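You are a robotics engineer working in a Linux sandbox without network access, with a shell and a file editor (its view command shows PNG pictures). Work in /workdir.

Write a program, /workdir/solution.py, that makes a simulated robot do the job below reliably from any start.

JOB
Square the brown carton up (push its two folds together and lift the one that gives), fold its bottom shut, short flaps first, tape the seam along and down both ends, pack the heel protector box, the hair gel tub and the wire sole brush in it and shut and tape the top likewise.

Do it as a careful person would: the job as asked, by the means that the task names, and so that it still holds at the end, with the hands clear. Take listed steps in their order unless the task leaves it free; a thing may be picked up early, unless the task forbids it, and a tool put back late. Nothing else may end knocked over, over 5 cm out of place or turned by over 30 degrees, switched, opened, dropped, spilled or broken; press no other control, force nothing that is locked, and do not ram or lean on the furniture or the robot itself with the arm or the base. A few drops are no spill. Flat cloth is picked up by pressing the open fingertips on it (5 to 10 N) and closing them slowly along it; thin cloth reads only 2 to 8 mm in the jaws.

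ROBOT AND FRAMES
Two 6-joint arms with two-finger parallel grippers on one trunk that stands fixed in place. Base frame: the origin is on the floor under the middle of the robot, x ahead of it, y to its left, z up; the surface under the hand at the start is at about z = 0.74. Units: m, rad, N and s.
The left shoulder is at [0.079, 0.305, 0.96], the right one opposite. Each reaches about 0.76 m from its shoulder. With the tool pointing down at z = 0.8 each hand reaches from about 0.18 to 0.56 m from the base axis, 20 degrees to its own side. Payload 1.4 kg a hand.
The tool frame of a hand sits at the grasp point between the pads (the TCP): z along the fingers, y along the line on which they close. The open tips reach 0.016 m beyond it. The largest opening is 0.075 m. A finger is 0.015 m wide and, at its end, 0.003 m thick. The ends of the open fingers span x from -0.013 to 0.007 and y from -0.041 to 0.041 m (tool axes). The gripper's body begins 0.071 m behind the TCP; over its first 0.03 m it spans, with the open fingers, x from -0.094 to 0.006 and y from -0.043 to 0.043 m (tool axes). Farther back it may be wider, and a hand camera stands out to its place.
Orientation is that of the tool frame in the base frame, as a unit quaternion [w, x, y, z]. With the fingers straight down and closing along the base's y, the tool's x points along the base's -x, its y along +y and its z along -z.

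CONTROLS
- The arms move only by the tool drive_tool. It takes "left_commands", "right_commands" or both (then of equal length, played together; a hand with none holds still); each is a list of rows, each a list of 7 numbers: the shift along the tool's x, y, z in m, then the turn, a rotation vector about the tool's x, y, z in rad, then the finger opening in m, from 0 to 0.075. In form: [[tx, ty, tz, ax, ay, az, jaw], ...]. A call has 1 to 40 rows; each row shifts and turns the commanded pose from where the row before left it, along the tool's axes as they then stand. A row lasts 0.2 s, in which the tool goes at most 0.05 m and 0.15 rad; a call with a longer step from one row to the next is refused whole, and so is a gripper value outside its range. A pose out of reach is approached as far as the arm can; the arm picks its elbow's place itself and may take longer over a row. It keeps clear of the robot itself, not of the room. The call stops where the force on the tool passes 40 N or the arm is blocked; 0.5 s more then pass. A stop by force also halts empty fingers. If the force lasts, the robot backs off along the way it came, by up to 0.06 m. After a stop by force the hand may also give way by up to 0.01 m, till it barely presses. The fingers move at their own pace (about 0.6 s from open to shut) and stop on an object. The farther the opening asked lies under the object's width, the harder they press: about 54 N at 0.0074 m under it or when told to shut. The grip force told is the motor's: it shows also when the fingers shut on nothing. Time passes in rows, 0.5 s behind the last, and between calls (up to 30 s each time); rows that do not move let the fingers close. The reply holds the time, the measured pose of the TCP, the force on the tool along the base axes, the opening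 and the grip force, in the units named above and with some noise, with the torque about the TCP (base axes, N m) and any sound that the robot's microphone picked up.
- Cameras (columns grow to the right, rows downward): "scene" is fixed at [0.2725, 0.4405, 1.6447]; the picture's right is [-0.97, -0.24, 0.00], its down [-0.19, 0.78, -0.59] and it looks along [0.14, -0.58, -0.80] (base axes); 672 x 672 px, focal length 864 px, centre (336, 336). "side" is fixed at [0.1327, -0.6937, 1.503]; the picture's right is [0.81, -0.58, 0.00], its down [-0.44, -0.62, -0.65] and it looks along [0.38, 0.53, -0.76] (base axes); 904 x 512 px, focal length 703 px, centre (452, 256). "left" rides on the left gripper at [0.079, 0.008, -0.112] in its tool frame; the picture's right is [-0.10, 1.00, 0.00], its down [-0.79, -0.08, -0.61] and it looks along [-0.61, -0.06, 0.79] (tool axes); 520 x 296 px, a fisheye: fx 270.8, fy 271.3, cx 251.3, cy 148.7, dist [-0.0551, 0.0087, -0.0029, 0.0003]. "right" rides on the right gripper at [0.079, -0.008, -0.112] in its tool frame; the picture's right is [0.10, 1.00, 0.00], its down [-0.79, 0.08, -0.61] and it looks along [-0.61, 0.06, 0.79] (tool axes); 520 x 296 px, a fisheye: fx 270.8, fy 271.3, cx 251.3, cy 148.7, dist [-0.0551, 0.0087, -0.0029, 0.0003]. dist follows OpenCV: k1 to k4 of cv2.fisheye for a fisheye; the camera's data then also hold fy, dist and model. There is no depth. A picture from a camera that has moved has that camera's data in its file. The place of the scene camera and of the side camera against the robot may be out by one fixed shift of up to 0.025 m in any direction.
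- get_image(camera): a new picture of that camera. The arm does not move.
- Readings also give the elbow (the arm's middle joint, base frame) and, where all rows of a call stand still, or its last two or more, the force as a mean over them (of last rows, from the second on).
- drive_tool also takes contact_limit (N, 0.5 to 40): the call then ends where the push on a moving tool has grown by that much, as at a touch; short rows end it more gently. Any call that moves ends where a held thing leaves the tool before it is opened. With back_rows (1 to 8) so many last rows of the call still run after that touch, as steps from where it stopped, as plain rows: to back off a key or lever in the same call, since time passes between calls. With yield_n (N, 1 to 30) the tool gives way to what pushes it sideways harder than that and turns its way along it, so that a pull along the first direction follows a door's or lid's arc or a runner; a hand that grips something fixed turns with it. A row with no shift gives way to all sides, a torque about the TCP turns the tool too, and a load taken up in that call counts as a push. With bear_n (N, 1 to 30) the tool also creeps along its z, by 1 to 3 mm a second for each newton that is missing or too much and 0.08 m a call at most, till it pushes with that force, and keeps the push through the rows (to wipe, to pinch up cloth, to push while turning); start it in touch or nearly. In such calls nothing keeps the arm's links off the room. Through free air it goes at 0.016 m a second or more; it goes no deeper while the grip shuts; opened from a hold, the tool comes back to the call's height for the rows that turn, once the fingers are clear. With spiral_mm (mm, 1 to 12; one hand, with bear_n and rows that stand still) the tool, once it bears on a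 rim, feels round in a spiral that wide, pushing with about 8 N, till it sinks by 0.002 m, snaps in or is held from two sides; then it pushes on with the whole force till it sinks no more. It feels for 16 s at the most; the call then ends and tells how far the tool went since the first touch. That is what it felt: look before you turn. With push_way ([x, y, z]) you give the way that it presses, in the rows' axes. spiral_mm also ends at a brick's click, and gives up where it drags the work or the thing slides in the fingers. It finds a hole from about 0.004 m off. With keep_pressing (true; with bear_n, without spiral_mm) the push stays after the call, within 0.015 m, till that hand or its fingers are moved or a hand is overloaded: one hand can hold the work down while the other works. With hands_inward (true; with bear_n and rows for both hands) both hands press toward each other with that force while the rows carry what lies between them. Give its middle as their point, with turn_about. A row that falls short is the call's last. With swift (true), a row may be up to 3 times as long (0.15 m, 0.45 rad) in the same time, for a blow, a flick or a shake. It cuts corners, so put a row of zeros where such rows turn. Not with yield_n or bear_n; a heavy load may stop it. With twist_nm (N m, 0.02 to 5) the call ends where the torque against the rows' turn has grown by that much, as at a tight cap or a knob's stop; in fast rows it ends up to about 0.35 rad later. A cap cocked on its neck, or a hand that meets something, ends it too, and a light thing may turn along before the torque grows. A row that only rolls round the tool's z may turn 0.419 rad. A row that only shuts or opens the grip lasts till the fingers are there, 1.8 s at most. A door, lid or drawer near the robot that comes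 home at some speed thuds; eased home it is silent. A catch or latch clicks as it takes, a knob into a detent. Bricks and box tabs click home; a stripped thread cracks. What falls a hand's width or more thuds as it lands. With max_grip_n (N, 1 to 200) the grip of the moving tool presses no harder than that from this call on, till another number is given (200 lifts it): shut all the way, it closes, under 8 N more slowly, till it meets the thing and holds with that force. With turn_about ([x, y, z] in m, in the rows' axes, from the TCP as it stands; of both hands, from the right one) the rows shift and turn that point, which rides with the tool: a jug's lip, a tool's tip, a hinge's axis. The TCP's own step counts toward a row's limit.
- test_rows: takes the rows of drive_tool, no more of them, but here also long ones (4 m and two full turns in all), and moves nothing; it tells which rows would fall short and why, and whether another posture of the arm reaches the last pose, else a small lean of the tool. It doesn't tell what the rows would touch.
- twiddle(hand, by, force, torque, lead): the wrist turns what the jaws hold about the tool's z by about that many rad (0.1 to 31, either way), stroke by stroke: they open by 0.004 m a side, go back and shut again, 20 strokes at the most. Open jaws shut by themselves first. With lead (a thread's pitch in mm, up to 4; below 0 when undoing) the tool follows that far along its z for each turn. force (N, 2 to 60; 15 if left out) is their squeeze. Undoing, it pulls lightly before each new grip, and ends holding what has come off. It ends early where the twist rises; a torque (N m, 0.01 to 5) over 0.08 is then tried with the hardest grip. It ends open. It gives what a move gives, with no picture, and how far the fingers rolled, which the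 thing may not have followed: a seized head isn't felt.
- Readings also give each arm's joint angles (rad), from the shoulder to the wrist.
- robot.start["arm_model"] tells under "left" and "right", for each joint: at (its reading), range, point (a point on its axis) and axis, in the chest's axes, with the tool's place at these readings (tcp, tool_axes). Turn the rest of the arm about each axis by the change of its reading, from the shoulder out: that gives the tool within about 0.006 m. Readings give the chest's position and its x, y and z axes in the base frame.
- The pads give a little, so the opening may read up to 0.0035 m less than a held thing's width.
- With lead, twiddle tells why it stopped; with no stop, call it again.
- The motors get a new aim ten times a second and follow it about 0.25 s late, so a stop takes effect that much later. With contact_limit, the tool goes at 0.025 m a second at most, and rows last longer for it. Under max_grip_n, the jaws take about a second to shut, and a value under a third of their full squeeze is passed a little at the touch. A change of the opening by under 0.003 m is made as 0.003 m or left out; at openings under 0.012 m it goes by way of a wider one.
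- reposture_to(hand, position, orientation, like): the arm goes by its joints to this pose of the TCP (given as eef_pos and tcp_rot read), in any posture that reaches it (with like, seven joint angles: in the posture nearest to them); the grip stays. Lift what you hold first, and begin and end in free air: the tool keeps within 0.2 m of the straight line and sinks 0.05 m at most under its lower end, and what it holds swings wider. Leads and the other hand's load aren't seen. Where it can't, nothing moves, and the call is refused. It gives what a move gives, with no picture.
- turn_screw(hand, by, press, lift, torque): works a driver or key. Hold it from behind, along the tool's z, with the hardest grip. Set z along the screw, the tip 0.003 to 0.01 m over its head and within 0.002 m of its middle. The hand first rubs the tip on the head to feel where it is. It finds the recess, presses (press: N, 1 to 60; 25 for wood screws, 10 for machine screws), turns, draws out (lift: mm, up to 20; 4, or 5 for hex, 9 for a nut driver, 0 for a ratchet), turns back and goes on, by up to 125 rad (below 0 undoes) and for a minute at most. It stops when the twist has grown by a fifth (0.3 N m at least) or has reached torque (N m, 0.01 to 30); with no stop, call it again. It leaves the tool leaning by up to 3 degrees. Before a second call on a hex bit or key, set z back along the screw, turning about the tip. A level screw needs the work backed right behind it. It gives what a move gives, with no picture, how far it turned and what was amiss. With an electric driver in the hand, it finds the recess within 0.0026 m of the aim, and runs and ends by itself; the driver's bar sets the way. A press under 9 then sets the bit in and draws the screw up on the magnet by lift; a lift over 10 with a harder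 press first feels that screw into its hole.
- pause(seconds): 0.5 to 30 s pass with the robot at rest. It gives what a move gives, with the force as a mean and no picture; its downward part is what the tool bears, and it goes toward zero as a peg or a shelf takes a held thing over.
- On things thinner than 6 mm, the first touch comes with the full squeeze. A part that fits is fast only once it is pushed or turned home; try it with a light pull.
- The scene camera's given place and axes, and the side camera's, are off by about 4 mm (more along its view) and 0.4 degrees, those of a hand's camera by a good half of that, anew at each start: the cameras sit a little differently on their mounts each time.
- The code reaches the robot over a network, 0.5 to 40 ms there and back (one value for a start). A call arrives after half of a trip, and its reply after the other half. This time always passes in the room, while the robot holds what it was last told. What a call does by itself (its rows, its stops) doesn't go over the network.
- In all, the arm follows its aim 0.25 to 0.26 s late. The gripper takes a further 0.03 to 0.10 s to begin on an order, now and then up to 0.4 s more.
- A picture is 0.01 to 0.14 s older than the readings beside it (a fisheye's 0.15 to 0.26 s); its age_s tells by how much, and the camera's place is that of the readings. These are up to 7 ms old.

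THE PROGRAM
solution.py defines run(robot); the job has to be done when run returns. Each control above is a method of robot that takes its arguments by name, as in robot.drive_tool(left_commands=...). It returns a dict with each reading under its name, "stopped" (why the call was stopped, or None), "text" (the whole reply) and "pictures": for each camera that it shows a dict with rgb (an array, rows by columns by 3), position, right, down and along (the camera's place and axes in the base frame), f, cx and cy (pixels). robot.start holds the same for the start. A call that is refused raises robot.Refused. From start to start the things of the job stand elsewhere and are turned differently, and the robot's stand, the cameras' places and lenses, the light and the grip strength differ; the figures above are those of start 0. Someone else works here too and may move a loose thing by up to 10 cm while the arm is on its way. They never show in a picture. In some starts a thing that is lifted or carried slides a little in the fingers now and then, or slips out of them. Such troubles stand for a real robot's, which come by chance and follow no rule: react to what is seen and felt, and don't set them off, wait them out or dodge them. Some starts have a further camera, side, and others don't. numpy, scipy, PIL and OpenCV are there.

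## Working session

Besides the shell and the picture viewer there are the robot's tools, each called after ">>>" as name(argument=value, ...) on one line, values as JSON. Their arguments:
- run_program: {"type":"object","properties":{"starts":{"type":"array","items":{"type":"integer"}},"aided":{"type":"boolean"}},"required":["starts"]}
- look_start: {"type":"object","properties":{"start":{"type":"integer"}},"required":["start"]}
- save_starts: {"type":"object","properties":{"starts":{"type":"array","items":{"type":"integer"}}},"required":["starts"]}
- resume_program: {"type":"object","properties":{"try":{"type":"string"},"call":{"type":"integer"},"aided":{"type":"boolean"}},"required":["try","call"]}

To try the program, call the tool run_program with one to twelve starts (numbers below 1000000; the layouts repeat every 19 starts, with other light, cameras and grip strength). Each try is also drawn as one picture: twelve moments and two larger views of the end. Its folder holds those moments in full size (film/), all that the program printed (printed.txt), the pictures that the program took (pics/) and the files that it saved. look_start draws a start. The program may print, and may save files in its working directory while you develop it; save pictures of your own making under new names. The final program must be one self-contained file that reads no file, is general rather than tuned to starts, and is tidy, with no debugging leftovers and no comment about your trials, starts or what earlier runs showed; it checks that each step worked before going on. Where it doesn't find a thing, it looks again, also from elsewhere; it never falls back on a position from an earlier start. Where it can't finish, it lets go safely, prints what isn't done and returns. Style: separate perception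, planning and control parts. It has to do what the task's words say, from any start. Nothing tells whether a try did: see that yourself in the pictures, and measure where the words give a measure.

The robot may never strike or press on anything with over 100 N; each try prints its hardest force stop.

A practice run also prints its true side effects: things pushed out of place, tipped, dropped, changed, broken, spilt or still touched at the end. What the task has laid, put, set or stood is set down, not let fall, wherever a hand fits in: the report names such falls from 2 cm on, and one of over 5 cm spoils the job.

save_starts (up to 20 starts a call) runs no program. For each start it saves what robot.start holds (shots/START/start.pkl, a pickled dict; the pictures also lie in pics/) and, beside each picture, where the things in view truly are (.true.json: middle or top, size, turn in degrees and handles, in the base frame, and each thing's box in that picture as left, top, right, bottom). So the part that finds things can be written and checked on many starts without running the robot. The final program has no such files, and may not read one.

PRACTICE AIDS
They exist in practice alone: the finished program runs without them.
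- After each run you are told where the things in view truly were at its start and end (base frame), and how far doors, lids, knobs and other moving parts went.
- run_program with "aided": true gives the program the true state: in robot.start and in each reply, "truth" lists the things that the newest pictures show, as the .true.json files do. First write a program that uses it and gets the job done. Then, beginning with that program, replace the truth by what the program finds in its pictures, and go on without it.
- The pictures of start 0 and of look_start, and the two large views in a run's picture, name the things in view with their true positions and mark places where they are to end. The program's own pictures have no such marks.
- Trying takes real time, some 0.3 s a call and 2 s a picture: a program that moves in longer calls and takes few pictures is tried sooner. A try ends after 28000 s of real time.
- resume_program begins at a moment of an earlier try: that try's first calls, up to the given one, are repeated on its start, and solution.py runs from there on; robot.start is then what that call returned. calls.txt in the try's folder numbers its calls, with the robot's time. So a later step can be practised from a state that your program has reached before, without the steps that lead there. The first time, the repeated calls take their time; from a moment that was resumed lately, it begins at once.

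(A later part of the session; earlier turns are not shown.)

```bash
cd /workdir && cat src/a_geom.py src/b0_camera.py src/b1_things.py
```

```text
import math

import cv2
import numpy as np
from scipy import ndimage, optimize
from scipy.spatial.transform import Rotation

# =============================================================================
# Geometry
# =============================================================================

X, Y, Z = np.eye(3)
DEG = math.pi / 180


def vec(*v):
    return np.array(v, float)


def unit(v):
    v = np.asarray(v, float)
    return v / np.linalg.norm(v)


def wrap(a):
    return (a + math.pi) % (2 * math.pi) - math.pi


def rot(rotvec):
    return cv2.Rodrigues(np.asarray(rotvec, float))[0]


def rotvec(R):
    return Rotation.from_matrix(R).as_rotvec()


def pose(p=(0, 0, 0), R=None):
    T = np.eye(4)
    T[:3, 3] = p
    if R is not None:
        T[:3, :3] = R
    return T


def inverse(T):
    R = T[:3, :3].T
    return pose(-R @ T[:3, 3], R)


def apply(T, points):
    return np.asarray(points, float) @ T[:3, :3].T + T[:3, 3]


def shifted(T, shift):
    return pose(T[:3, 3] + shift, T[:3, :3])


def turn_about(point, turn):
    R = rot(turn)
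    return pose(point - R @ point, R)


def blend(A, B, s):
    turn = rotvec(A[:3, :3].T @ B[:3, :3])
    return pose((1 - s) * A[:3, 3] + s * B[:3, 3], A[:3, :3] @ rot(s * turn))


def gap(A, B):
    """Distance and angle between two poses."""
    return (float(np.linalg.norm(A[:3, 3] - B[:3, 3])),
            float(np.linalg.norm(rotvec(A[:3, :3].T @ B[:3, :3]))))


def yaw_of(T):
    return math.atan2(T[1, 0], T[0, 0])


def axes(z, y):
    """Tool axes with the fingers along z, closing along y as nearly as can be."""
    z = unit(z)
    x = unit(np.cross(y, z))
    return np.column_stack([x, np.cross(z, x), z])


def hand(yaw=0.0, pitch=0.0, lean=0.0):
    """Fingers down, facing yaw; then their tips swung forward (pitch) and to the left (lean)."""
    return rot(Z * yaw) @ rot(X * lean) @ rot(-Y * pitch) @ np.diag([-1.0, 1.0, -1.0])


class Kinematics:
    """Closed-form model of one arm, with the measures that the robot tells."""

    def __init__(self, model, chest):
        used = [0, 1, 3, 4, 5, 6]
        self.at = np.array(model["at"])[used]
        self.limits = np.array(model["range"])[used]
        self.points = np.array(model["point"])[used] + chest
        self.axes = np.array([unit(a) for a in np.array(model["axis"])[used]])
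        self.home = pose(np.array(model["tcp"]) + chest,
                         Rotation.from_matrix(np.array(model["tool_axes"]).T).as_matrix())
        base, shoulder, elbow, wrist, _, roll = self.points
        along = self.home[:3, 2]
        centre = roll + along * ((self.points[4] - roll) @ along)
        self.centre = apply(inverse(self.home), centre)
        self.base = base
        self.shoulder = (np.linalg.norm((shoulder - base)[:2]), shoulder[2])
        self.links = [np.linalg.norm(b - a) for a, b in ((shoulder, elbow), (elbow, wrist), (wrist, centre))]
        self.signs, self.zero = np.ones(6), np.zeros(6)
        angles = self._angles(self.home)[0]
        for i in range(6):
            moved = self.forward(self.at + 0.05 * np.eye(6)[i])
            self.signs[i] = np.sign(self._angles(moved)[0][i] - angles[i])
        self.zero = self.at - self.signs * angles

    def frames(self, q):
        """The rigid motion of every link away from the posture of the model."""
        out, T = [], np.eye(4)
        for point, axis, angle in zip(self.points, self.axes, q - self.at):
            T = T @ turn_about(point, axis * angle)
            out.append(T)
        return out

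    def forward(self, q):
        return self.frames(q)[-1] @ self.home

    def jacobian(self, q, point):
        """Six columns: how a point on the tool shifts (top) and the tool turns (bottom) with each joint."""
        columns = []
        for T, on_axis, axis in zip(self.frames(q), self.points, self.axes):
            axis = T[:3, :3] @ axis
            columns.append(np.r_[np.cross(axis, point - apply(T, on_axis)), axis])
        return np.array(columns).T

    def _angles(self, T):
        """Angles of the links in the arm's plane, and how much stretch is left (m)."""
        centre = apply(T, self.centre)
        flat = centre[:2] - self.base[:2]
        heading = math.atan2(flat[1], flat[0])
        out, left = vec(math.cos(heading), math.sin(heading), 0), vec(-math.sin(heading), math.cos(heading), 0)
        x, z = T[:3, 0], T[:3, 2]
        third = math.atan2(z @ out, z[2]) % (2 * math.pi)
        swing = math.asin(max(-1.0, min(1.0, z @ left)))
        normal = math.cos(third) * out - math.sin(third) * Z
        roll = math.atan2(np.cross(normal, x) @ z, normal @ x)
        a, b, c = self.links
        r = np.linalg.norm(flat) - self.shoulder[0] - c * math.sin(third)
        h = centre[2] - self.shoulder[1] - c * math.cos(third)
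        d = math.hypot(r, h)
        bend = math.acos(max(-1.0, min(1.0, (d * d - a * a - b * b) / (2 * a * b))))
        first = math.atan2(r, h) - math.atan2(b * math.sin(bend), a + b * math.cos(bend))
        return vec(heading, first, bend, wrap(third - first - bend), swing, roll), a + b - d

    def joints(self, T):
        return self.zero + self.signs * self._angles(T)[0]

    def margin(self, T):
        """How far (rad) the arm is from its nearest limit at a tool pose; below 0 it is out of reach."""
        angles, stretch = self._angles(T)
        q = self.zero + self.signs * angles
        return min(np.min(q - self.limits[:, 0]), np.min(self.limits[:, 1] - q), 12 * (stretch - 0.004))


# =============================================================================
# Perception
# =============================================================================

class View:
    """One picture with the camera that took it."""

    def __init__(self, picture, name=""):
        self.name = name
        self.rgb = np.ascontiguousarray(picture["rgb"])
        self.height, self.width = self.rgb.shape[:2]
        turn = np.column_stack([picture["right"], picture["down"], picture["along"]])
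        self.pose = pose(picture["position"], Rotation.from_matrix(turn).as_matrix())
        self.focal = vec(picture["f"], picture.get("fy", picture["f"]))
        self.centre = vec(picture["cx"], picture["cy"]) - 0.5
        self.dist = np.array(picture["dist"]) if picture.get("model") == "fisheye" else None

    @property
    def place(self):
        return self.pose[:3, 3]

    def _bent(self, angle):
        a2 = angle * angle
        k = self.dist
        return angle * (1 + a2 * (k[0] + a2 * (k[1] + a2 * (k[2] + a2 * k[3]))))

    def project(self, points):
        p = (np.asarray(points, float) - self.place) @ self.pose[:3, :3]
        if self.dist is None:
            return p[..., :2] / np.maximum(p[..., 2:], 1e-6) * self.focal + self.centre
        r = np.maximum(np.linalg.norm(p[..., :2], axis=-1, keepdims=True), 1e-9)
        angle = np.minimum(np.arctan2(r, p[..., 2:]), 1.7)
        return p[..., :2] / r * self._bent(angle) * self.focal + self.centre

    def rays(self, pixels):
        d = (np.asarray(pixels, float) - self.centre) / self.focal
        if self.dist is None:
            p = np.concatenate([d, np.ones_like(d[..., :1])], -1)
            p /= np.linalg.norm(p, axis=-1, keepdims=True)
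        else:
            r = np.maximum(np.linalg.norm(d, axis=-1, keepdims=True), 1e-9)
            angle = r.copy()
            for _ in range(8):
                angle = angle + (r - self._bent(angle))
            p = np.concatenate([d / r * np.sin(angle), np.cos(angle)], -1)
        return p @ self.pose[:3, :3].T

    def on_level(self, pixels, z):
        """Where the pixels' rays meet the level plane at that height."""
        d = self.rays(pixels)
        return self.place + d * ((z - self.place[2]) / np.minimum(d[..., 2:], -1e-6))

    def inside(self, pixels, border=0):
        return ((pixels[..., 0] >= border) & (pixels[..., 0] <= self.width - 1 - border)
                & (pixels[..., 1] >= border) & (pixels[..., 1] <= self.height - 1 - border))

    def sample(self, image, points):
        """The image's values at a two-dimensional array of points in space."""
        pixels = np.clip(self.project(points), -9, 4000).astype(np.float32)
        return cv2.remap(image, pixels[..., 0], pixels[..., 1], cv2.INTER_LINEAR)


class Block:
    """A box that the arms keep clear of."""

    def __init__(self, frame, size):
        self.frame, self.half = frame, np.asarray(size, float) / 2


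class Carton:
    """The carton: origin in its middle, x along the long walls, z from the bottom to the top.

    Sides 0 to 3 face +x, +y, -x and -y. The ends are -1 (bottom) and 1 (top). The skew is how far the short walls
    are from square, and a flap's angle counts inward from the plane of its wall.
    """

    LENGTH, WIDTH, CARD, FLAP = 0.2, 0.13, 0.0036, 0.066
    HINGE = (0.044, 0.048)  # from the middle to the flaps of a short and of a long wall

    def __init__(self, frame, skew=0.0, flaps=None):
        self.frame, self.skew = frame, skew
        self.flaps = {end: np.zeros(4) if flaps is None else np.array(flaps[end], float) for end in (-1, 1)}

    def moved(self, frame):
        return Carton(frame, self.skew, self.flaps)

    def span(self, side):
        return self.LENGTH if side % 2 else self.WIDTH

    def wall(self, side, end=1):
        """A wall's frame: origin in the middle of its inner face, y outward, z toward that end."""
        sin, cos = math.sin(self.skew), math.cos(self.skew)
        sign = 1 if side < 2 else -1
        middle, out = (vec(sin, cos, 0) * self.WIDTH / 2, Y) if side % 2 else (X * self.LENGTH / 2, vec(cos, -sin, 0))
        return self.frame @ pose(sign * middle, axes(Z * end, sign * out))

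    def flap(self, side, end, angle=None):
        """A flap's frame: origin in the middle of its hinge, y outward, z toward its free edge."""
        angle = self.flaps[end][side] if angle is None else angle
        return self.wall(side, end) @ pose(Z * self.HINGE[side % 2], rot(X * angle))

    def panels(self):
        """The walls (side, 0) and the flaps (side, end) as blocks."""
        out = {}
        for side in range(4):
            out[side, 0] = Block(self.wall(side) @ pose(Y * self.CARD / 2),
                                 (self.span(side), self.CARD, 2 * self.HINGE[side % 2]))
            for end in (-1, 1):
                out[side, end] = Block(self.flap(side, end) @ pose((0, self.CARD / 2, self.FLAP / 2)),
                                       (self.span(side) - 0.005, self.CARD, self.FLAP))
        return out
```

```bash
cd /workdir && cat src/b8_space.py src/c_control.py src/dbg.py
```

```text
# =============================================================================
# Planning: the room that the arms need
# =============================================================================

class Body:
    """The links and the hand of one arm as balls: rows of x, y, z and radius."""

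    UPRIGHT = vec(0, 0, math.pi / 2, 0, math.pi / 2, 0)
    # Link, and the ball's place ahead of and above the shoulder in the upright posture.
    LINKS = [(0, 0, 0, 0.05), (1, 0, 0.09, 0.04), (1, 0, 0.18, 0.04), (1, 0, 0.264, 0.052), (2, 0.05, 0.315, 0.048),
             (2, 0.11, 0.324, 0.036), (2, 0.155, 0.324, 0.036), (2, 0.2, 0.324, 0.036), (2, 0.245, 0.324, 0.046),
             (3, 0.315, 0.372, 0.038), (4, 0.319, 0.324, 0.038)]
    PALM = ([(-0.044, 0, -0.128, 0.033), (0.08, 0, -0.114, 0.018), (0.045, 0, -0.12, 0.008), (0.015, 0, -0.125, 0.008)]
            + [(x, y, -0.084, 0.019) for x in (-0.077, -0.044, -0.011) for y in (-0.026, 0, 0.026)])
    FINGER = np.array([(-0.003, 0.002, 0.011, 0.005), (-0.004, 0.003, 0.0, 0.007), (-0.008, 0.005, -0.015, 0.009),
                       (-0.009, 0.007, -0.033, 0.011), (-0.026, 0.007, -0.036, 0.011), (-0.012, 0.009, -0.056, 0.013),
                       (-0.04, 0.009, -0.056, 0.013), (-0.068, 0.009, -0.06, 0.013)])
    TIPS = 4  # so many of the last balls are the ends of the two fingers

    def __init__(self, kin):
        self.kin = kin
        back = [inverse(T) for T in kin.frames(self.UPRIGHT)]
        shoulder = apply(inverse(back[0]), kin.points[1])
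        self.owner = [link[0] for link in self.LINKS]
        self.centres = np.array([(*apply(back[i], shoulder + vec(x, 0, z)), 1) for i, x, z, _ in self.LINKS])
        self.radii = [link[3] for link in self.LINKS]

    def hand(self, jaw):
        fingers = np.stack([(self.FINGER + vec(0, jaw / 2, 0, 0)) * vec(1, s, 1, 1) for s in (1, -1)], 1)
        return np.vstack([self.PALM, fingers[::-1].reshape(-1, 4)])

    def balls(self, q, held):
        """The arm's balls in a posture, followed by those that ride on the tool."""
        frames = np.array(self.kin.frames(q))
        links = np.einsum("nij,nj->ni", frames[self.owner], self.centres)
        links[:, 3] = self.radii
        return np.vstack([links, placed(frames[-1] @ self.kin.home, held)])


def placed(T, balls):
    balls = np.asarray(balls, float).reshape(-1, 4)
    return np.column_stack([apply(T, balls[:, :3]), balls[:, 3]])


def apart(a, b):
    """The least distance between two sets of balls."""
    return float((np.linalg.norm(a[:, None, :3] - b[None, :, :3], axis=-1) - a[:, None, 3] - b[None, :, 3]).min())


class Obstacles:
    """A set of blocks, and perhaps the other arm's balls."""

    ARM_GAP = 0.015

    def __init__(self, blocks, balls=None):
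        blocks = list(blocks)
        self.turns = np.array([b.frame[:3, :3] for b in blocks])
        self.centres = np.array([b.frame[:3, 3] for b in blocks])[:, None]
        self.halves = np.array([b.half for b in blocks])[:, None]
        self.balls = balls

    def distances(self, balls):
        """Rows for the blocks, columns for the balls."""
        d = np.abs((balls[None, :, :3] - self.centres) @ self.turns) - self.halves
        return np.linalg.norm(np.maximum(d, 0), axis=-1) + np.minimum(d.max(-1), 0) - balls[:, 3]

    def room(self, balls):
        room = float(self.distances(balls).min())
        return room if self.balls is None else min(room, apart(balls, self.balls) - self.ARM_GAP)


def find_route(body, held, obstacles, start, goal, wanted=0.03):
    """Postures that lead from one posture to another with room to spare, or None."""
    kin = body.kin
    low, high = np.minimum(kin.limits[:, 0] + 0.1, np.minimum(start, goal)), np.maximum(kin.limits[:, 1] - 0.1, np.maximum(start, goal))
    low[2] = min(0.5, start[2], goal[2])
    weights = vec(0.45, 0.45, 0.35, 0.2, 0.17, 0.08)
    ends = [(q, obstacles.room(body.balls(q, held)) - 0.002) for q in (start, goal)]
    rng = np.random.default_rng(0)

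    def length(a, b):
        return np.linalg.norm((a - b) * weights, axis=-1)

    def fits(q):
        need = min(wanted, *(room + 0.15 * length(q, end) for end, room in ends))
        balls = body.balls(q, held)
        return obstacles.room(balls) >= need and np.linalg.norm(balls[len(body.LINKS) - 1, :2] - kin.base[:2]) > 0.1

    def clear(a, b):
        count = math.ceil(length(a, b) / 0.012)
        return all(fits(a + (b - a) * k / count) for k in rng.permutation(count) + 1)

    def chain(tree, i):
        return [] if i is None else chain(tree, tree[1][i]) + [tree[0][i]]

    if clear(start, goal):
        return [start, goal]
    trees = [([start], [None]), ([goal], [None])]
    for attempt in range(1500):
        (nodes, parents), (others, _) = trees[attempt % 2], trees[1 - attempt % 2]
        spread = 0.25 + attempt / 1000
        target = np.clip(start + rng.uniform(-0.1, 1.1) * (goal - start) + rng.normal(0, spread, 6), low, high)
        near = int(length(np.array(nodes), target).argmin())
        q = nodes[near] + (target - nodes[near]) * min(1.0, rng.uniform(0.04, 0.2) / max(length(nodes[near], target), 1e-9))
        if not clear(nodes[near], q):
            continue
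        nodes.append(q)
        parents.append(near)
        meet = int(length(np.array(others), q).argmin())
        if clear(q, others[meet]):
            i, j = (len(nodes) - 1, meet) if attempt % 2 == 0 else (meet, len(nodes) - 1)
            route = chain(trees[0], i) + chain(trees[1], j)[::-1]
            break
    else:
        return None
    for _ in range(40):
        i, j = sorted(rng.integers(0, len(route) - 1, 2))
        a, b = (route[k] + rng.uniform() * (route[k + 1] - route[k]) for k in (i, j))
        if i < j and clear(a, b):
            route = route[:i + 1] + [a, b] + route[j + 1:]
    short = [0]
    while short[-1] < len(route) - 1:
        short.append(next(k for k in range(len(route) - 1, short[-1], -1)
                          if k == short[-1] + 1 or clear(route[short[-1]], route[k])))
    return [route[k] for k in short]


# =============================================================================
# Control
# =============================================================================

OPEN, SHUT = 0.075, 0.0
ROW_TIME, MAX_ROWS = 0.2, 40
SIDES = ("left", "right")
STIFFNESS = vec(80, 80, 80, 10, 10, 10)  # N m per rad, from the shoulder to the wrist
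FINGERTIP = vec(0, 0, 0.016)
NO_FORCE = np.zeros(3)


class Trouble(Exception):
    """A step that did not work."""


class Arm:
    """One arm: its model, its last reading, the pose aimed at and the pose that it was told for that."""

    def __init__(self, side, reading, model):
        self.side = side
        self.kin = Kinematics(model[side], np.array(reading["chest position"]))
        self.body = Body(self.kin)
        self.read(reading)
        self.aim, self.told = self.pose.copy(), self.pose.copy()
        self.push, self.point = NO_FORCE, FINGERTIP  # the force that this point of the tool is to exert
        self.weight, self.weight_at = 0.0, vec(0, 0, 0)  # what the hand carries
        self.cargo = np.zeros((0, 4))
        self.jaw = OPEN if self.width > OPEN - 0.003 else self.width

    def read(self, reading):
        w, x, y, z = reading[self.side + "_tcp_rot"]
        self.pose = pose(reading[self.side + "_eef_pos"], Rotation.from_quat([x, y, z, w]).as_matrix())
        self.force = np.array(reading.get(self.side + "_mean force", reading[self.side + "_ft_force"]))
        self.moment = np.array(reading[self.side + "_moment"])
        self.width = reading[self.side + "_grip_width"]
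        self.q = np.array(reading[self.side + "_joint angles"])[[0, 1, 3, 4, 5, 6]]

    def loaded(self, T, push):
        """The pose to tell so that the soft arm stands at T while it bears its load and pushes."""
        if not self.weight and not push.any():
            return T
        q = self.kin.joints(T)
        torque = sum(self.kin.jacobian(q, apply(T, point))[:3].T @ force
                     for point, force in ((self.point, push), (self.weight_at, Z * self.weight)))
        return self.kin.forward(q + torque / STIFFNESS) @ inverse(self.kin.forward(q)) @ T

    def held(self, jaw=None):
        """The balls that ride on the tool: its cargo, then the hand."""
        return np.vstack([self.cargo, self.body.hand(max(self.jaw, self.width) if jaw is None else jaw)])

    def balls(self, T=None, jaw=None):
        return self.body.balls(self.kin.joints(self.aim if T is None else T), self.held(jaw))


class Rig:
    """The robot, driven by tool poses in the base frame. A stage is a pose, or a pose and a push."""

    def __init__(self, robot, model=None):
        self.robot = robot
        self.left, self.right = self.arms = [Arm(s, robot.start, model or robot.start["arm_model"]) for s in SIDES]
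        self.reply = robot.start

    def note(self, reply):
        self.reply = reply
        for arm in self.arms:
            arm.read(reply)
        return reply

    def follow(self, paths, jaws=None, speed=0.15, spin=0.6, **options):
        """Lead the arms through their lists of stages, in step. Returns why it stopped early, or None."""
        jaws = jaws or {}
        arms = [a for a in self.arms if a in paths or a in jaws]
        steps = {a: [(a.aim, a.push, a.told)] for a in arms}
        for i in range(max([len(p) for p in paths.values()] + [1])):
            goals = {}
            for a in arms:
                stage = paths[a][min(i, len(paths[a]) - 1)] if a in paths else (a.aim, a.push)
                aim, push = stage if isinstance(stage, tuple) else (stage, NO_FORCE)
                goals[a] = (aim, push, a.loaded(aim, push) if a in paths else a.told)
            gaps = [gap(steps[a][-1][2], goals[a][2]) for a in arms]
            count = max(1, *(math.ceil(max(d / speed, r / spin) / ROW_TIME - 1e-6) for d, r in gaps))
            for a in arms:
                start, goal = steps[a][-1], goals[a]
                steps[a] += [(blend(start[0], goal[0], s), (1 - s) * start[1] + s * goal[1], blend(start[2], goal[2], s))
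                             for s in np.arange(1, count + 1) / count]
        for a in arms:
            a.jaw = float(np.clip(jaws.get(a, a.jaw), SHUT, OPEN))
        for first in range(0, len(steps[arms[0]]) - 1, MAX_ROWS):
            parts = {a: steps[a][first:first + MAX_ROWS + 1] for a in arms}
            rows = {a.side + "_commands": [self._row(A[2], B[2], a.jaw) for A, B in zip(p, p[1:])]
                    for a, p in parts.items()}
            reply = self.note(self.robot.drive_tool(**rows, **options))
            stopped = reply["stopped"] or ("out of reach" if "out of reach" in reply["text"] else None)
            for a in arms:
                a.aim, a.push, a.told = (a.pose.copy(), NO_FORCE, a.pose.copy()) if stopped else parts[a][-1]
            if stopped:
                return stopped
        return None

    @staticmethod
    def _row(A, B, jaw):
        step = inverse(A) @ B
        return [float(v) for v in (*step[:3, 3], *rotvec(step[:3, :3]), jaw)]

    def move(self, arm, *path, jaw=None, **options):
        return self.follow({arm: list(path)}, {} if jaw is None else {arm: jaw}, **options)

    def other(self, arm):
        return self.right if arm is self.left else self.left

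    def travel(self, arm, goal, blocks, jaw=None, speed=0.24):
        """Take an arm through free air to a pose, round the blocks and the other arm."""
        held = arm.held(None if jaw is None else max(jaw, arm.width))
        route = find_route(arm.body, held, Obstacles(blocks, self.other(arm).balls()),
                           arm.kin.joints(arm.aim), arm.kin.joints(goal))
        if route is None:
            raise Trouble("the %s arm has no free way" % arm.side)
        path = []
        for a, b in zip(route, route[1:]):
            count = max(1, math.ceil(np.abs(b - a).max() / 0.02))
            path += [arm.kin.forward(a + (b - a) * k / count) for k in range(1, count + 1)]
        rows = [arm.aim]
        for T, ahead in zip(path, path[1:]):
            far, turn = gap(rows[-1], ahead)
            if max(far / speed, turn / 0.7) > 0.9 * ROW_TIME:
                rows.append(T)
        return self.move(arm, *rows[1:], goal, jaw=jaw, speed=speed, spin=0.7)

    def reposture(self, arm, goal):
        """Go to a pose by the joints; this also ties the robot's commanded pose to the one on record."""
        told = arm.loaded(goal, NO_FORCE)
        x, y, z, w = Rotation.from_matrix(told[:3, :3]).as_quat()
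        self.note(self.robot.reposture_to(hand=arm.side, position=told[:3, 3].tolist(), orientation=[w, x, y, z]))
        arm.aim, arm.push, arm.told = goal, NO_FORCE, told

    def settle(self, arm, goal, rounds=2):
        """Take out what the soft arm trails behind a pose in free air."""
        for _ in range(rounds):
            if max(np.multiply(gap(arm.pose, goal), (1, 0.1))) < 0.0012:
                break
            self.move(arm, goal @ inverse(arm.pose) @ arm.aim)

    def grip(self, arm, jaw, **options):
        return self.follow({}, {arm: jaw}, **options)

    def rest(self, seconds=0.5):
        self.note(self.robot.pause(seconds=seconds))


# ---- development helpers
import pickle, sys, os, json
np.set_printoptions(precision=4, suppress=True, linewidth=200)
MEM={}
def _key(r):
    return '/workdir/states/'+'_'.join(str(v) for v in [r['time_s'],*r['left_eef_pos'],*r['right_eef_pos']])+'.pkl'
def mark(rig,tag=''):
    """remember the bookkeeping so that a try can be resumed here"""
    rig.rest(); MEM['n']=rig.robot.n
    pickle.dump(dict(arms=[{k:v for k,v in a.__dict__.items() if k not in ('kin','body','pose','force','moment','width','q')} for a in rig.arms],mem=MEM),open(_key(rig.reply),'wb'))
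    print('MARK',tag,'t',rig.reply['time_s'],'call',rig.robot.n)
class Counter:
    def __init__(s,r): s._r=r; s.n=0; s.start=r.start; s.Refused=r.Refused
    def __getattr__(s,k):
        f=getattr(s._r,k)
        def g(**kw):
            s.n+=1
            return f(**kw)
        return g
def get_rig(robot):
    robot=Counter(robot)
    rig=Rig(robot, robot.start.get('arm_model') or pickle.load(open('/workdir/shots/0/start.pkl','rb'))['arm_model'])
    r=robot.start; now=np.array([r['time_s'],*r['left_eef_pos'],*r['right_eef_pos']])
    cand=sorted((np.linalg.norm((np.array(f[:-4].split('_'),float)-now)*([0.002]+[1]*6)),-os.path.getmtime('/workdir/states/'+f),f) for f in os.listdir('/workdir/states'))
    if r['time_s']>0: print('resume at',now,'nearest',cand[0][0])
    if r['time_s']>0 and cand[0][0]<0.03:
        d=pickle.load(open('/workdir/states/'+cand[0][2],'rb'))
        if 'arms' in d:
            for a,v in zip(rig.arms,d['arms']): a.__dict__.update(v)
        else:
            for a,t,j in zip(rig.arms,d['told'],d['jaw']): a.told=t; a.aim=t; a.jaw=j
        MEM.update(d['mem']); robot.n=MEM.get('n',0)
    return rig
def tip_pose(p,R):
    return pose(np.array(p)-0.016*R[:,2],R)
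def flat_frame(th):
    c=th['brown carton']
    return pose([c['centre'][0],c['centre'][1],0.74],rot(Z*c['yaw']*DEG))
def things(reply):
    t=reply.get('truth')
    if t is None: return {}
    if isinstance(t,dict): t=t.get('things',t)
    return {x['name']:x for x in t}
def tr(rig, names=None):
    th=things(rig.reply)
    out=[]
    c=th.get('brown carton')
    w=th.get('brown carton left wall') or th.get('brown carton right wall')
    if w and w['now']>60: out.append(box_str(th))
    elif c: out.append(f"C{c['centre']} y{c['yaw']:.0f} t{c['tilt']}".replace(', ',' '))
    g=lambda n: f"{th['brown carton '+n]['now']:.0f}" if 'brown carton '+n in th else '?'
    if th:
        out.append('W '+g('left wall')+' '+g('right wall'))
        for e in ('bottom','top'): out.append(e[0]+' '+' '.join(g(f'{s} {e} flap') for s in ('left','right','front','back')))
    for n in names or []:
        if n in th: out.append(f"{n.split()[-1]} {th[n]['centre']} y{th[n]['yaw']} t{th[n].get('tilt')}".replace(', ',' '))
    return '|'.join(out)
def I(v,k=1): return '('+' '.join(f'{x*k:.0f}' for x in v)+')'
def st(rig, tag, arms=None, names=None):
    s=f"[{tag}] "
    for a in (rig.arms if arms is None else arms):
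        d=a.pose[:3,3]-a.aim[:3,3]
        s+=f"{a.side[0].upper()}{I(a.pose[:3,3],1000)} lag{I(d,1000)} F{I(a.force)} "
    extra=[v for k,v in rig.reply.items() if 'sound' in k or 'heard' in k or 'micro' in k]
    print(s+tr(rig,names), ('STOP '+str(rig.reply['stopped'])[:80]) if rig.reply.get('stopped') else '', extra or '')
_n=[0]
def snap(rig, tag, *cams):
    for c in cams:
        r=rig.robot.get_image(camera=c)
        if 'truth' in r: rig.reply=dict(rig.reply, truth=r['truth'])
        p=r['pictures'][c]
        _n[0]+=1
        cv2.imwrite(f"s{_n[0]:03d}_{tag}_{c}.png", p['rgb'][:,:,::-1])
        pickle.dump(dict(pic=p, truth=things(r), q={a.side:a.q for a in rig.arms}, pose={a.side:a.pose for a in rig.arms}), open(f"s{_n[0]:03d}_{tag}_{c}.pkl",'wb'))

LOG=[]
_follow=Rig.follow
def _logged(self,*a,**k):
    for arm,p in a[0].items():
        m=min(arm.kin.margin(arm.loaded(*(s if isinstance(s,tuple) else (s,NO_FORCE)))) for s in p)
        if m<0.01: print('!!MARGIN',arm.side,round(m,3))
    r=_follow(self,*a,**k)
    extra=[l for l in self.reply['text'].split('\n') if not l.startswith(('time_s','left_','right_','chest','left joints allow','right joints allow'))]
    if extra: print('   TEXT',' | '.join(extra)[:300])
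    LOG.append(dict(t=self.reply['time_s'],stop=r,truth=things(self.reply),**{x.side:dict(told=x.told.copy(),aim=x.aim.copy(),text=self.reply['text'],pose=x.pose.copy(),q=x.q.copy(),F=x.force.copy(),M=x.moment.copy(),w=x.width) for x in self.arms}))
    with open('log.pkl','ab') as f: pickle.dump(LOG[-1],f)
    return r
Rig.follow=_logged
def load_log(d):
    out=[]
    with open(d+'/log.pkl','rb') as f:
        while True:
            try: out.append(pickle.load(f))
            except EOFError: return out

def true_carton(th):
    NAMES={0:'right',1:'front',2:'left',3:'back'}
    g=lambda n: th.get('brown carton'+n)
    w=g(' left wall') or g(' right wall')
    ang=w['now'] if w else 180-g(' back wall')['now'] if g(' back wall') else 90
    c=Carton(np.eye(4),(ang-90)*DEG); A=[];B=[]
    for s,n in NAMES.items():
        t=g('' if n=='front' else f' {n} wall')
        if t: A.append(apply(c.wall(s),[0,0.0018,0])); B.append(t['centre'])
        for e,en in ((-1,'bottom'),(1,'top')):
            t=g(f' {n} {en} flap')
            if t: A.append(c.flap(s,e)[:3,3]); B.append(t['pivot']); c.flaps[e][s]=t['now']*DEG
    A=np.array(A);B=np.array(B)
    if len(A)<3: return None
    R=Rotation.align_vectors(B-B.mean(0),A-A.mean(0))[0].as_matrix()
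    c.frame=pose(B.mean(0)-R@A.mean(0),R)
    return c
def box_str(th):
    c=true_carton(th)
    return '?' if c is None else f"box{I(c.frame[:3,3],1000)} yaw{yaw_of(c.frame)/DEG:.0f} up{I(c.frame[:3,2],100)}"
def true_blocks(th, carton=True, skip=()):
    out=[Block(pose([0.75,0,0.69]),(1.0,2.4,0.1))]
    for n,t in th.items():
        if 'size' in t and 'centre' in t and not n.startswith('brown') and n not in skip:
            out.append(Block(pose(t['centre'],rot(Z*t['yaw']*DEG)),t['size']))
    if carton and true_carton(th): out+=list(true_carton(th).panels().values())
    return out
def see(rig,cams=('scene','side')):
    """merge what the fixed cameras truly show into MEM['th']"""
    th={k:v for k,v in MEM.get('th',{}).items() if not k.startswith('brown')}
    for c in cams:
        try: th.update(things(rig.robot.get_image(camera=c)))
        except rig.robot.Refused: pass
    MEM['th']=th; rig.reply=dict(rig.reply,truth=list(th.values()))
    return th
```

```bash
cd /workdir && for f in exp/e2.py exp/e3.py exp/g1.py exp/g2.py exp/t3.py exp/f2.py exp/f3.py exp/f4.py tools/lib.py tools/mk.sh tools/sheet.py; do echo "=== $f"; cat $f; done
```

```text
=== exp/e2.py
def W(rig): return things(rig.reply)['brown carton left wall']['now']
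def run(robot):
    rig=get_rig(robot); L,R=rig.arms
    b=R.pose.copy(); U=vec(0.07,-1,0)
    def at(th): return shifted(b,0.13*(U*(math.cos(th*DEG)-math.cos(106*DEG))+Z*(math.sin(th*DEG)-math.sin(106*DEG))))
    def rad(th): return U*math.cos(th*DEG)+Z*math.sin(th*DEG)
    def tan(th): return -U*math.sin(th*DEG)+Z*math.cos(th*DEG)
    rig.move(R,R.loaded(b,-rad(106)*5+tan(106)*1.5))
    rig.move(L,shifted(L.pose,vec(0,0.07,0.03)),shifted(L.pose,vec(-0.05,0.2,0.12)),speed=0.1); st(rig,'left away')
    for th in (120,135,145):
        rig.move(R,R.loaded(at(th),-rad(th)*4+tan(th)*1.5),speed=0.05); st(rig,f'th{th}',[R])
    mark(rig)
    snap(rig,'d','scene','side')
    rig.move(R,*[shifted(at(th),Z*0.01) for th in (130,110,90,70)],shifted(at(70),Z*0.06),speed=0.08); st(rig,'free',[R])
    for k in range(2):
        rig.rest(4); print(W(rig))
    snap(rig,'e','scene','side')
=== exp/e3.py
def run(robot):
    rig=get_rig(robot); L,R=rig.arms
    C=MEM['C']; yaw=yaw_of(C)+90*DEG
    l0,r0=L.told.copy(),R.told.copy()
    rng=np.random.default_rng(0)
    for k in range(22):
        d=vec(rng.uniform(-.02,.02),rng.uniform(-.01,.03),rng.uniform(-.045,-.02)); w=rng.uniform(-.1,.1,3)
        m=vec(1,-1,1)
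        rig.follow({L:[pose(l0[:3,3]+d,rot(w)@l0[:3,:3])],R:[pose(r0[:3,3]+d*m,rot(w)@r0[:3,:3])]},speed=0.1)
        rig.follow({L:[L.told]*4,R:[R.told]*4})
=== exp/g1.py
def gun_frame(th):
    g=th['red tape gun']
    return pose(g['centre'],rot(Z*g['yaw']*DEG))
def run(robot):
    rig=get_rig(robot); L,R=rig.arms
    C=flat_frame(things(robot.start)); MEM['C']=C
    G=pose([0.48,-0.496,0.769],rot(Z*6*DEG))
    nat=pose([-0.062,-0.0177,0.0],hand()); rev=pose([-0.045,-0.0177,-0.002],hand(math.pi))
    up=lambda T,h: shifted(T,Z*h)
    rig.glide(R,up(G@nat,0.1)); rig.move(R,G@nat); rig.settle(R,G@nat); snap(rig,'nat','right')
    rig.grip(R,SHUT); st(rig,'grip',[R],['red tape gun']); print(R.width)
    G2=pose([0.47,-0.54,0.769],rot(Z*62*DEG))
    rig.move(R,up(G@nat,0.04)); rig.rest(); st(rig,'lift',[R],['red tape gun']); print(R.force,R.moment)
    rig.move(R,up(G2@nat,0.04),G2@nat); rig.grip(R,OPEN); st(rig,'put',[R],['red tape gun'])
    G2=gun_frame(things(rig.reply)); print(R.kin.margin(G2@rev))
    rig.move(R,up(R.told,0.08)); rig.glide(R,up(G2@rev,0.08)); rig.move(R,G2@rev); rig.settle(R,G2@rev); snap(rig,'rev','right')
    rig.grip(R,SHUT); st(rig,'grip',[R],['red tape gun']); print(R.width)
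    MEM['hold']=inverse(R.pose)@gun_frame(things(rig.reply))
    rig.move(R,up(R.told,0.12)); rig.rest(); st(rig,'lift',[R],['red tape gun']); print(R.force,R.moment)
    T=pose([0.47,-0.17,1.0],axes(X,Y)); print(T[:3,:3], R.kin.joints(T))
    rig.move(R,shifted(R.told,vec(-0.05,0,0.08)))
    rig.glide(R,T); rig.rest(); st(rig,'hang',[R],['red tape gun']); print(R.force,R.moment,R.width)
    mark(rig)
    snap(rig,'hang','scene','right','side')
=== exp/g2.py
ROLLER=vec(0.1415,-0.0505,0)
def run(robot):
    rig=get_rig(robot); L,R=rig.arms
    hold=MEM['hold']; C=MEM['C']
    R.weight=4.0; R.weight_at=apply(hold,[0.015,0,0]); R.point=apply(hold,ROLLER)
    def gun(p,travel,tilt):
        t=vec(math.cos(travel),math.sin(travel),0); side=np.cross(Z,t)
        G=rot(side*tilt)@np.column_stack([-Z,-t,np.cross(-Z,-t)])
        return pose(p-G@ROLLER,G)@inverse(hold)
    p=vec(0.50,-0.29,0.80); tr_=100*DEG; t=vec(math.cos(tr_),math.sin(tr_),0)
    N=['red tape gun']
    rig.glide(L,pose([0.36,0.3,0.95],hand()))
    rig.reposture(R,gun(p,tr_,25*DEG)); rig.rest(); st(rig,'above',[R],N); print(gap(R.pose,R.aim), R.kin.margin(R.aim), R.q-R.kin.joints(R.told))
    mark(rig)
    p[2]=0.762
    f=-Z*12
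    rig.move(R,gun(p,tr_,25*DEG),(gun(p,tr_,25*DEG),f),speed=0.05); rig.rest(); st(rig,'press',[R],N)
    for k in range(3):
        p=p+t*0.03
        rig.move(R,(gun(p,tr_,25*DEG),f),speed=0.05); st(rig,'draw',[R],N)
    snap(rig,'drawn','scene'); mark(rig)
    for a in (0,-25,-45,-60):
        rig.move(R,(gun(p,tr_,a*DEG),f*0.4),speed=0.05); st(rig,f'tilt{a}',[R],N)
    snap(rig,'tilt','scene')
    rig.move(R,gun(p+Z*0.06,tr_,-40*DEG),speed=0.05); st(rig,'up',[R],N)
    snap(rig,'up','scene')
=== exp/t3.py
def run(robot):
    rig=get_rig(robot); L,R=rig.arms
    MEM['th']=things(pickle.load(open('/workdir/runs/011_start15/s003_e_scene.pkl','rb'))|{'truth':None}) ; th=see(rig); c=true_carton(th); print(box_str(th),c.skew/DEG, list(th))
    for a in (L,R): rig.reposture(a,shifted(a.pose,Z*0.05))
    B=true_blocks(th)
    # left fingertip holds the lower wall's flap down; right fingertip shears the sleeve by its upper corners
    u=c.frame[:3,0]
    p=apply(c.wall(3),[0,0.0036,0]); Rr=hand(0,10*DEG)
    rig.travel(R,tip_pose(p+Z*0.03,Rr),B,jaw=SHUT)
    rig.move(R,tip_pose(p,Rr),(tip_pose(p,Rr),-Z*7),speed=0.05); st(rig,'on',[R]); mark(rig)
    def at(a): return tip_pose(p+0.13*(u*(math.cos(a*DEG)-math.cos(86.4*DEG))+Z*(math.sin(a*DEG)-1)),Rr)
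    now=86.4
    for a in (75,60,100,115):
        rig.move(R,*[(at(x),-Z*5) for x in np.linspace(now,a,5)],speed=0.04); st(rig,f'to{a}',[R])
        rig.move(R,shifted(at(a),Z*0.03),speed=0.03); rig.rest(1); st(rig,'  free',[R])
        cc=true_carton(things(rig.reply)); now=90+cc.skew/DEG
        p=apply(cc.wall(3),[0,0.0036,0])-(at(now)[:3,3]-at(86.4)[:3,3])
        rig.move(R,shifted(at(now),Z*0.02),at(now),speed=0.08)
=== exp/f2.py
def run(robot):
    rig=get_rig(robot); L,R=rig.arms
    th=see(rig); c=true_carton(th); B=true_blocks(th)
    def at(side,a,arm,F=0,out=0.0):
        k=np.clip((a-60)/70,0,1)
        Fl=c.flap(side,-1,a*DEG); n=c.wall(side)[:3,1]; lean=(20-10*k)*DEG
        near=unit(np.cross(Z,c.frame[:3,0]))*-1
        z=unit(-Z*math.cos(lean)-n*math.sin(lean)-near*0.2)
        Rm=axes(z,-c.frame[:3,0])
        return (tip_pose(apply(Fl,[0,0.0036+0.003+out,0.052-0.008*k])+near*0.015,Rm),-Fl[:3,1]*F)
    sides={L:2,R:0}
    for a in (R,L): rig.travel(a,at(sides[a],0,a,out=0.02)[0],B,jaw=SHUT)
    for g in (45,90,120,140):
        rig.follow({a:[at(sides[a],x,a,5 if (a is R or x>60) else 0) for x in (g-20,g-10,g)] for a in (L,R)},speed=0.06); st(rig,f'f{g}')
    print('apart',apart(L.balls(L.pose),R.balls(R.pose)))
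    rig.follow({a:[at(sides[a],x,a) for x in np.arange(140,20,-15)]+[shifted(at(sides[a],30,a)[0],Z*0.04)] for a in (L,R)},speed=0.1); st(rig,'free',[])
    th=see(rig); c=true_carton(th); B=true_blocks(th); st(rig,'seen',[])
    mark(rig)
    u=c.frame[:3,0]; fwd=np.cross(Z,u)
    def lg(side,a,arm,F=0,out=0.0):
        s=1 if arm is L else -1
        Fl=c.flap(side,-1,a*DEG)
        z=unit(-Z+u*s*math.tan(22*DEG)+fwd*0.25)
        return (tip_pose(apply(Fl,[0,0.0036+0.008*math.cos(a*DEG)+out,0.05])-u*s*0.03,axes(z,-u)),-Fl[:3,1]*F)
    sides={L:3,R:1}
    for a in (R,L): rig.travel(a,lg(sides[a],0,a,out=0.025)[0],B,jaw=SHUT)
    rig.follow({a:[lg(sides[a],0,a)] for a in (L,R)},speed=0.06)
    for g in (30,60,90):
        rig.follow({a:[lg(sides[a],x,a,min(8,3+x/8)) for x in (g-20,g-10,g)] for a in (L,R)},speed=0.06); st(rig,f'l{g}')
    print('apart',apart(L.balls(L.pose),R.balls(R.pose)))
    snap(rig,'long','side','scene')
    rig.follow({a:[lg(sides[a],x,a) for x in np.arange(90,0,-15)]+[shifted(lg(sides[a],15,a)[0],Z*0.04)] for a in (L,R)},speed=0.1); see(rig); st(rig,'free',[])
    mark(rig)
=== exp/f3.py
def run(robot):
    rig=get_rig(robot); L,R=rig.arms
    th=see(rig); c=true_carton(th); B=true_blocks(th)
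    def lean_axes(c,side,lean,pitch=0.25):
        u=c.frame[:3,0]; fwd=np.cross(Z,u); n=u*(1 if side==0 else -1)
        return axes(unit(-Z-n*math.tan(lean)+fwd*pitch),-u)
    sides={L:2,R:0}
    def corner(side,skew,out=0,F=0):
        cc=Carton(c.frame,skew*DEG); W=cc.wall(side)
        ends=[apply(W,[s*0.048,0.0036+0.003+out,-0.025]) for s in (1,-1)]
        ref=Carton(c.frame,-0.3); k=int(np.argmax([np.linalg.norm(apply(ref.wall(side),[s*0.048,0,0])-c.frame[:3,3]) for s in (1,-1)]))
        return (tip_pose(ends[k],lean_axes(c,side,30*DEG)),-W[:3,1]*F)
    s0=c.skew/DEG
    for a in (R,L): rig.travel(a,corner(sides[a],s0,0.025)[0],B,jaw=SHUT)
    rig.follow({a:[corner(sides[a],s0)] for a in (L,R)},speed=0.06); st(rig,'touch')
    rig.follow({a:[corner(sides[a],s,0,3) for s in (0,15)] for a in (L,R)},speed=0.04); st(rig,'squared')
    rig.follow({a:[corner(sides[a],-4,0.02)] for a in (L,R)},speed=0.05); th=see(rig); st(rig,'free'); c=true_carton(th); B=true_blocks(th)
    def at(side,a,F=0,out=0.0):
        k=np.clip((a-60)/70,0,1)
        Fl=c.flap(side,-1,a*DEG); near=-np.cross(Z,c.frame[:3,0])
        return (tip_pose(apply(Fl,[0,0.0036+0.003+out,0.052-0.008*k])+near*0.01,lean_axes(c,side,(20-10*k)*DEG,0.3)),-Fl[:3,1]*F)
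    for a in (R,L): rig.travel(a,at(sides[a],0,out=0.02)[0],B,jaw=SHUT)
    mark(rig)
    for g in (30,60,90,120,140):
        rig.follow({a:[at(sides[a],x,min(6,2+x/10)) for x in (g-20,g-10,g)] for a in (L,R)},speed=0.06); st(rig,f'f{g}')
    print('apart',apart(L.balls(L.pose),R.balls(R.pose)))
    rig.follow({a:[at(sides[a],x) for x in np.arange(140,40,-15)]+[shifted(at(sides[a],50)[0],Z*0.03)] for a in (L,R)},speed=0.1)
    th=see(rig); st(rig,'seen',[])
    mark(rig); snap(rig,'short','side')
=== exp/f4.py
def run(robot):
    rig=get_rig(robot); L,R=rig.arms
    th=see(rig); c=true_carton(th); B=true_blocks(th)
    u=c.frame[:3,0]; fwd=np.cross(Z,u)
    def lg(side,a,arm,F=0,out=0.0):
        s=1 if arm is L else -1
        Fl=c.flap(side,-1,a*DEG)
        z=unit(-Z+u*s*math.tan(25*DEG)+fwd*0.3)
        return (tip_pose(apply(Fl,[0,0.0036+0.008*math.cos(a*DEG)+out,0.05])-u*s*0.02,axes(z,-u)),-Fl[:3,1]*F)
    sides={L:3,R:1}
    for a in (R,L): rig.travel(a,lg(sides[a],0,a,out=0.025)[0],B,jaw=SHUT)
    rig.follow({a:[lg(sides[a],0,a)] for a in (L,R)},speed=0.06)
    for g in (30,60,90):
        rig.follow({a:[lg(sides[a],x,a,min(8,3+x/8)) for x in (g-20,g-10,g)] for a in (L,R)},speed=0.06); st(rig,f'l{g}')
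    print('apart',apart(L.balls(L.pose),R.balls(R.pose)))
    snap(rig,'long','side','scene')
    rig.follow({a:[lg(sides[a],x,a) for x in np.arange(90,20,-15)]+[shifted(lg(sides[a],30,a)[0],Z*0.03)] for a in (L,R)},speed=0.1); see(rig); st(rig,'free',[])
    mark(rig)
=== tools/lib.py
import glob as _g
for _f in sorted(_g.glob('/workdir/src/[a-d]*_*.py'))+['/workdir/src/dbg.py']:
    exec(compile(open(_f).read(),_f,'exec'))
def start(i): return pickle.load(open(f'/workdir/shots/{i}/start.pkl','rb'))
_s=start(0)
KIN={s:Kinematics(_s['arm_model'][s],np.array(_s['chest position'])) for s in SIDES}
BODY={s:Body(KIN[s]) for s in SIDES}
=== tools/mk.sh
#!/bin/bash
# usage: mk.sh exp/foo.py  -> builds an experiment as solution.py
cd /workdir
cat $(ls src/[a-c]_*.py src/[a-c][0-9]_*.py 2>/dev/null | sort) src/dbg.py "$@" > solution.py
python3 -m py_compile solution.py
=== tools/sheet.py
"""sheet.py out.png cols width files... [crop=x0,y0,x1,y1]"""
import sys, cv2, numpy as np, os
a=sys.argv[1:]; crop=None
if a[-1].startswith('crop='): crop=list(map(int,a.pop()[5:].split(',')))
out,cols,w=a[0],int(a[1]),int(a[2])
ims=[]
for f in a[3:]:
    im=cv2.imread(f)
    if crop: im=im[crop[1]:crop[3],crop[0]:crop[2]]
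    im=cv2.resize(im,(w,int(im.shape[0]*w/im.shape[1])),interpolation=cv2.INTER_AREA if w<im.shape[1] else cv2.INTER_CUBIC)
    cv2.putText(im,os.path.basename(f)[:-4],(4,16),0,0.5,(0,255,255),1,cv2.LINE_AA)
    ims.append(im)
rows=[]
for k in range(0,len(ims),cols):
    r=ims[k:k+cols]; h=max(i.shape[0] for i in r)
    r=[np.pad(i,((0,h-i.shape[0]),(0,0),(0,0))) for i in r]
    r=np.hstack(r); rows.append(np.pad(r,((0,0),(0,cols*w-r.shape[1]),(0,0))))
cv2.imwrite(out,np.vstack(rows))
```

View /workdir/start0/pics/000_scene.png

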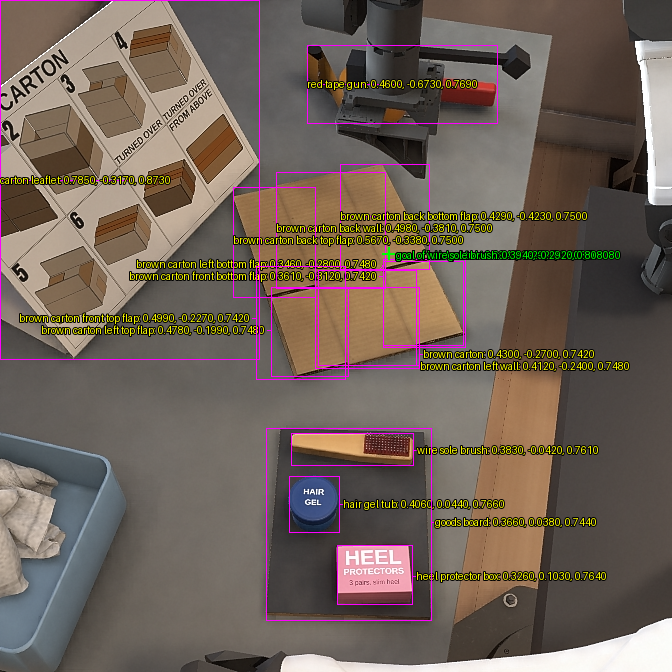

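```bash
cd /workdir && ls runs/023_start15 runs/023_start15/* | head -60; ls shots/15; python3 -c "
import json,glob
for f in glob.glob('shots/15/*scene*.true.json')+glob.glob('shots/15/pics/*scene*.true.json'):
    d=json.load(open(f))
    d=d.get('things',d) if isinstance(d,dict) else d
    for t in d: print({k:v for k,v in t.items() if k not in ('box',)})
"
```

```text
runs/023_start15/calls.txt
runs/023_start15/film.png
runs/023_start15/log.pkl
runs/023_start15/printed.txt
runs/023_start15/s001_long_side.pkl
runs/023_start15/s001_long_side.png
runs/023_start15/s002_long_scene.pkl
runs/023_start15/s002_long_scene.png
runs/023_start15/solution.py

runs/023_start15:
calls.txt
film
film.png
log.pkl
pics
printed.txt
s001_long_side.pkl
s001_long_side.png
s002_long_scene.pkl
s002_long_scene.png
solution.py

runs/023_start15/film:
00_129s.png
01_136s.png
02_136s.png
03_145s.png
04_151s.png
05_151s.png
06_159s.png
07_159s.png
08_161s.png
09_163s.png
10_163s.png
11_164s.png

runs/023_start15/pics:
159_scene.json
159_scene.png
160_side.json
160_side.png
168_side.json
168_side.png
169_scene.json
169_scene.png
171_scene.json
171_scene.png
172_side.json
172_side.png
pics
start.pkl
{'name': 'brown carton', 'centre': [0.442, -0.12, 0.742], 'size': [0.2, 0.096, 0.004], 'yaw': -86.0, 'tilt': 0, 'foot_top_z': [0.74, 0.743]}
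{'name': 'heel protector box', 'centre': [0.568, 0.175, 0.764], 'size': [0.075, 0.05, 0.032], 'yaw': 72.0, 'tilt': 0, 'foot_top_z': [0.748, 0.78]}
{'name': 'brown carton inside', 'top': [0.4, -0.123, 0.808], 'size': [0.188, 0.118], 'yaw': -86.0}
{'name': 'hair gel tub', 'centre': [0.475, 0.141, 0.766], 'size': [0.054, 0.054, 0.037], 'yaw': 69.0, 'tilt': 0, 'foot_top_z': [0.748, 0.785]}
{'name': 'wire sole brush', 'centre': [0.416, 0.207, 0.761], 'size': [0.14, 0.03, 0.026], 'yaw': 66.0, 'tilt': 0, 'foot_top_z': [0.748, 0.774]}
{'name': 'brown carton left bottom flap', 'centre': [0.362, -0.09, 0.748], 'handles': [[0.339, -0.112, 0.749]], 'moves': 'turns', 'axis': [0.06, -1.0, 0.03], 'pivot': [0.396, -0.088, 0.748], 'now': 0.0, 'shut_open': [90.0, 0.0]}
{'name': 'brown carton front bottom flap', 'centre': [0.361, -0.125, 0.742], 'handles': [[0.334, -0.095, 0.742]], 'moves': 'turns', 'axis': [-0.06, 1.0, 0.0], 'pivot': [0.394, -0.123, 0.742], 'now': 0.0, 'shut_open': [90.0, 0.0]}
{'name': 'brown carton left wall', 'centre': [0.44, -0.085, 0.748], 'moves': 'turns', 'axis': [-1.0, -0.06, 0.0], 'pivot': [0.444, -0.15, 0.748], 'now': 2.0, 'shut_open': [90.0, 0.0]}
{'name': 'goods board', 'centre': [0.492, 0.177, 0.744], 'size': [0.17, 0.22, 0.008], 'yaw': 69.0, 'tilt': 0, 'foot_top_z': [0.74, 0.748]}
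{'name': 'brown carton back bottom flap', 'centre': [0.369, -0.255, 0.75], 'handles': [[0.346, -0.289, 0.75]], 'moves': 'turns', 'axis': [0.06, -1.0, 0.0], 'pivot': [0.402, -0.253, 0.75], 'now': 0.0, 'shut_open': [90.0, 0.0]}
{'name': 'brown carton right bottom flap', 'centre': [0.375, -0.29, 0.744], 'handles': [[0.349, -0.271, 0.743]], 'moves': 'turns', 'axis': [-0.06, 1.0, -0.03], 'pivot': [0.408, -0.288, 0.744], 'now': -0.0, 'shut_open': [90.0, 0.0]}
{'name': 'brown carton back wall', 'centre': [0.45, -0.25, 0.75], 'moves': 'turns', 'axis': [-1.0, -0.06, 0.0], 'pivot': [0.457, -0.35, 0.748], 'now': 178.0, 'shut_open': [90.0, 0.0]}
{'name': 'brown carton left top flap', 'centre': [0.517, -0.08, 0.748], 'handles': [[0.542, -0.079, 0.748]], 'moves': 'turns', 'axis': [-0.06, 1.0, -0.03], 'pivot': [0.484, -0.082, 0.748], 'now': 0.0, 'shut_open': [90.0, 0.0]}
{'name': 'brown carton front top flap', 'centre': [0.523, -0.115, 0.742], 'handles': [[0.548, -0.113, 0.742]], 'moves': 'turns', 'axis': [0.06, -1.0, 0.0], 'pivot': [0.49, -0.117, 0.742], 'now': 0.0, 'shut_open': [90.0, 0.0]}
{'name': 'brown carton right wall', 'centre': [0.452, -0.285, 0.744], 'moves': 'turns', 'axis': [-1.0, -0.06, 0.0], 'pivot': [0.448, -0.22, 0.743], 'now': 2.0, 'shut_open': [90.0, 0.0]}
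{'name': 'brown carton back top flap', 'centre': [0.531, -0.245, 0.75], 'handles': [[0.556, -0.243, 0.75]], 'moves': 'turns', 'axis': [-0.06, 1.0, 0.0], 'pivot': [0.498, -0.247, 0.75], 'now': 0.0, 'shut_open': [90.0, 0.0]}
```

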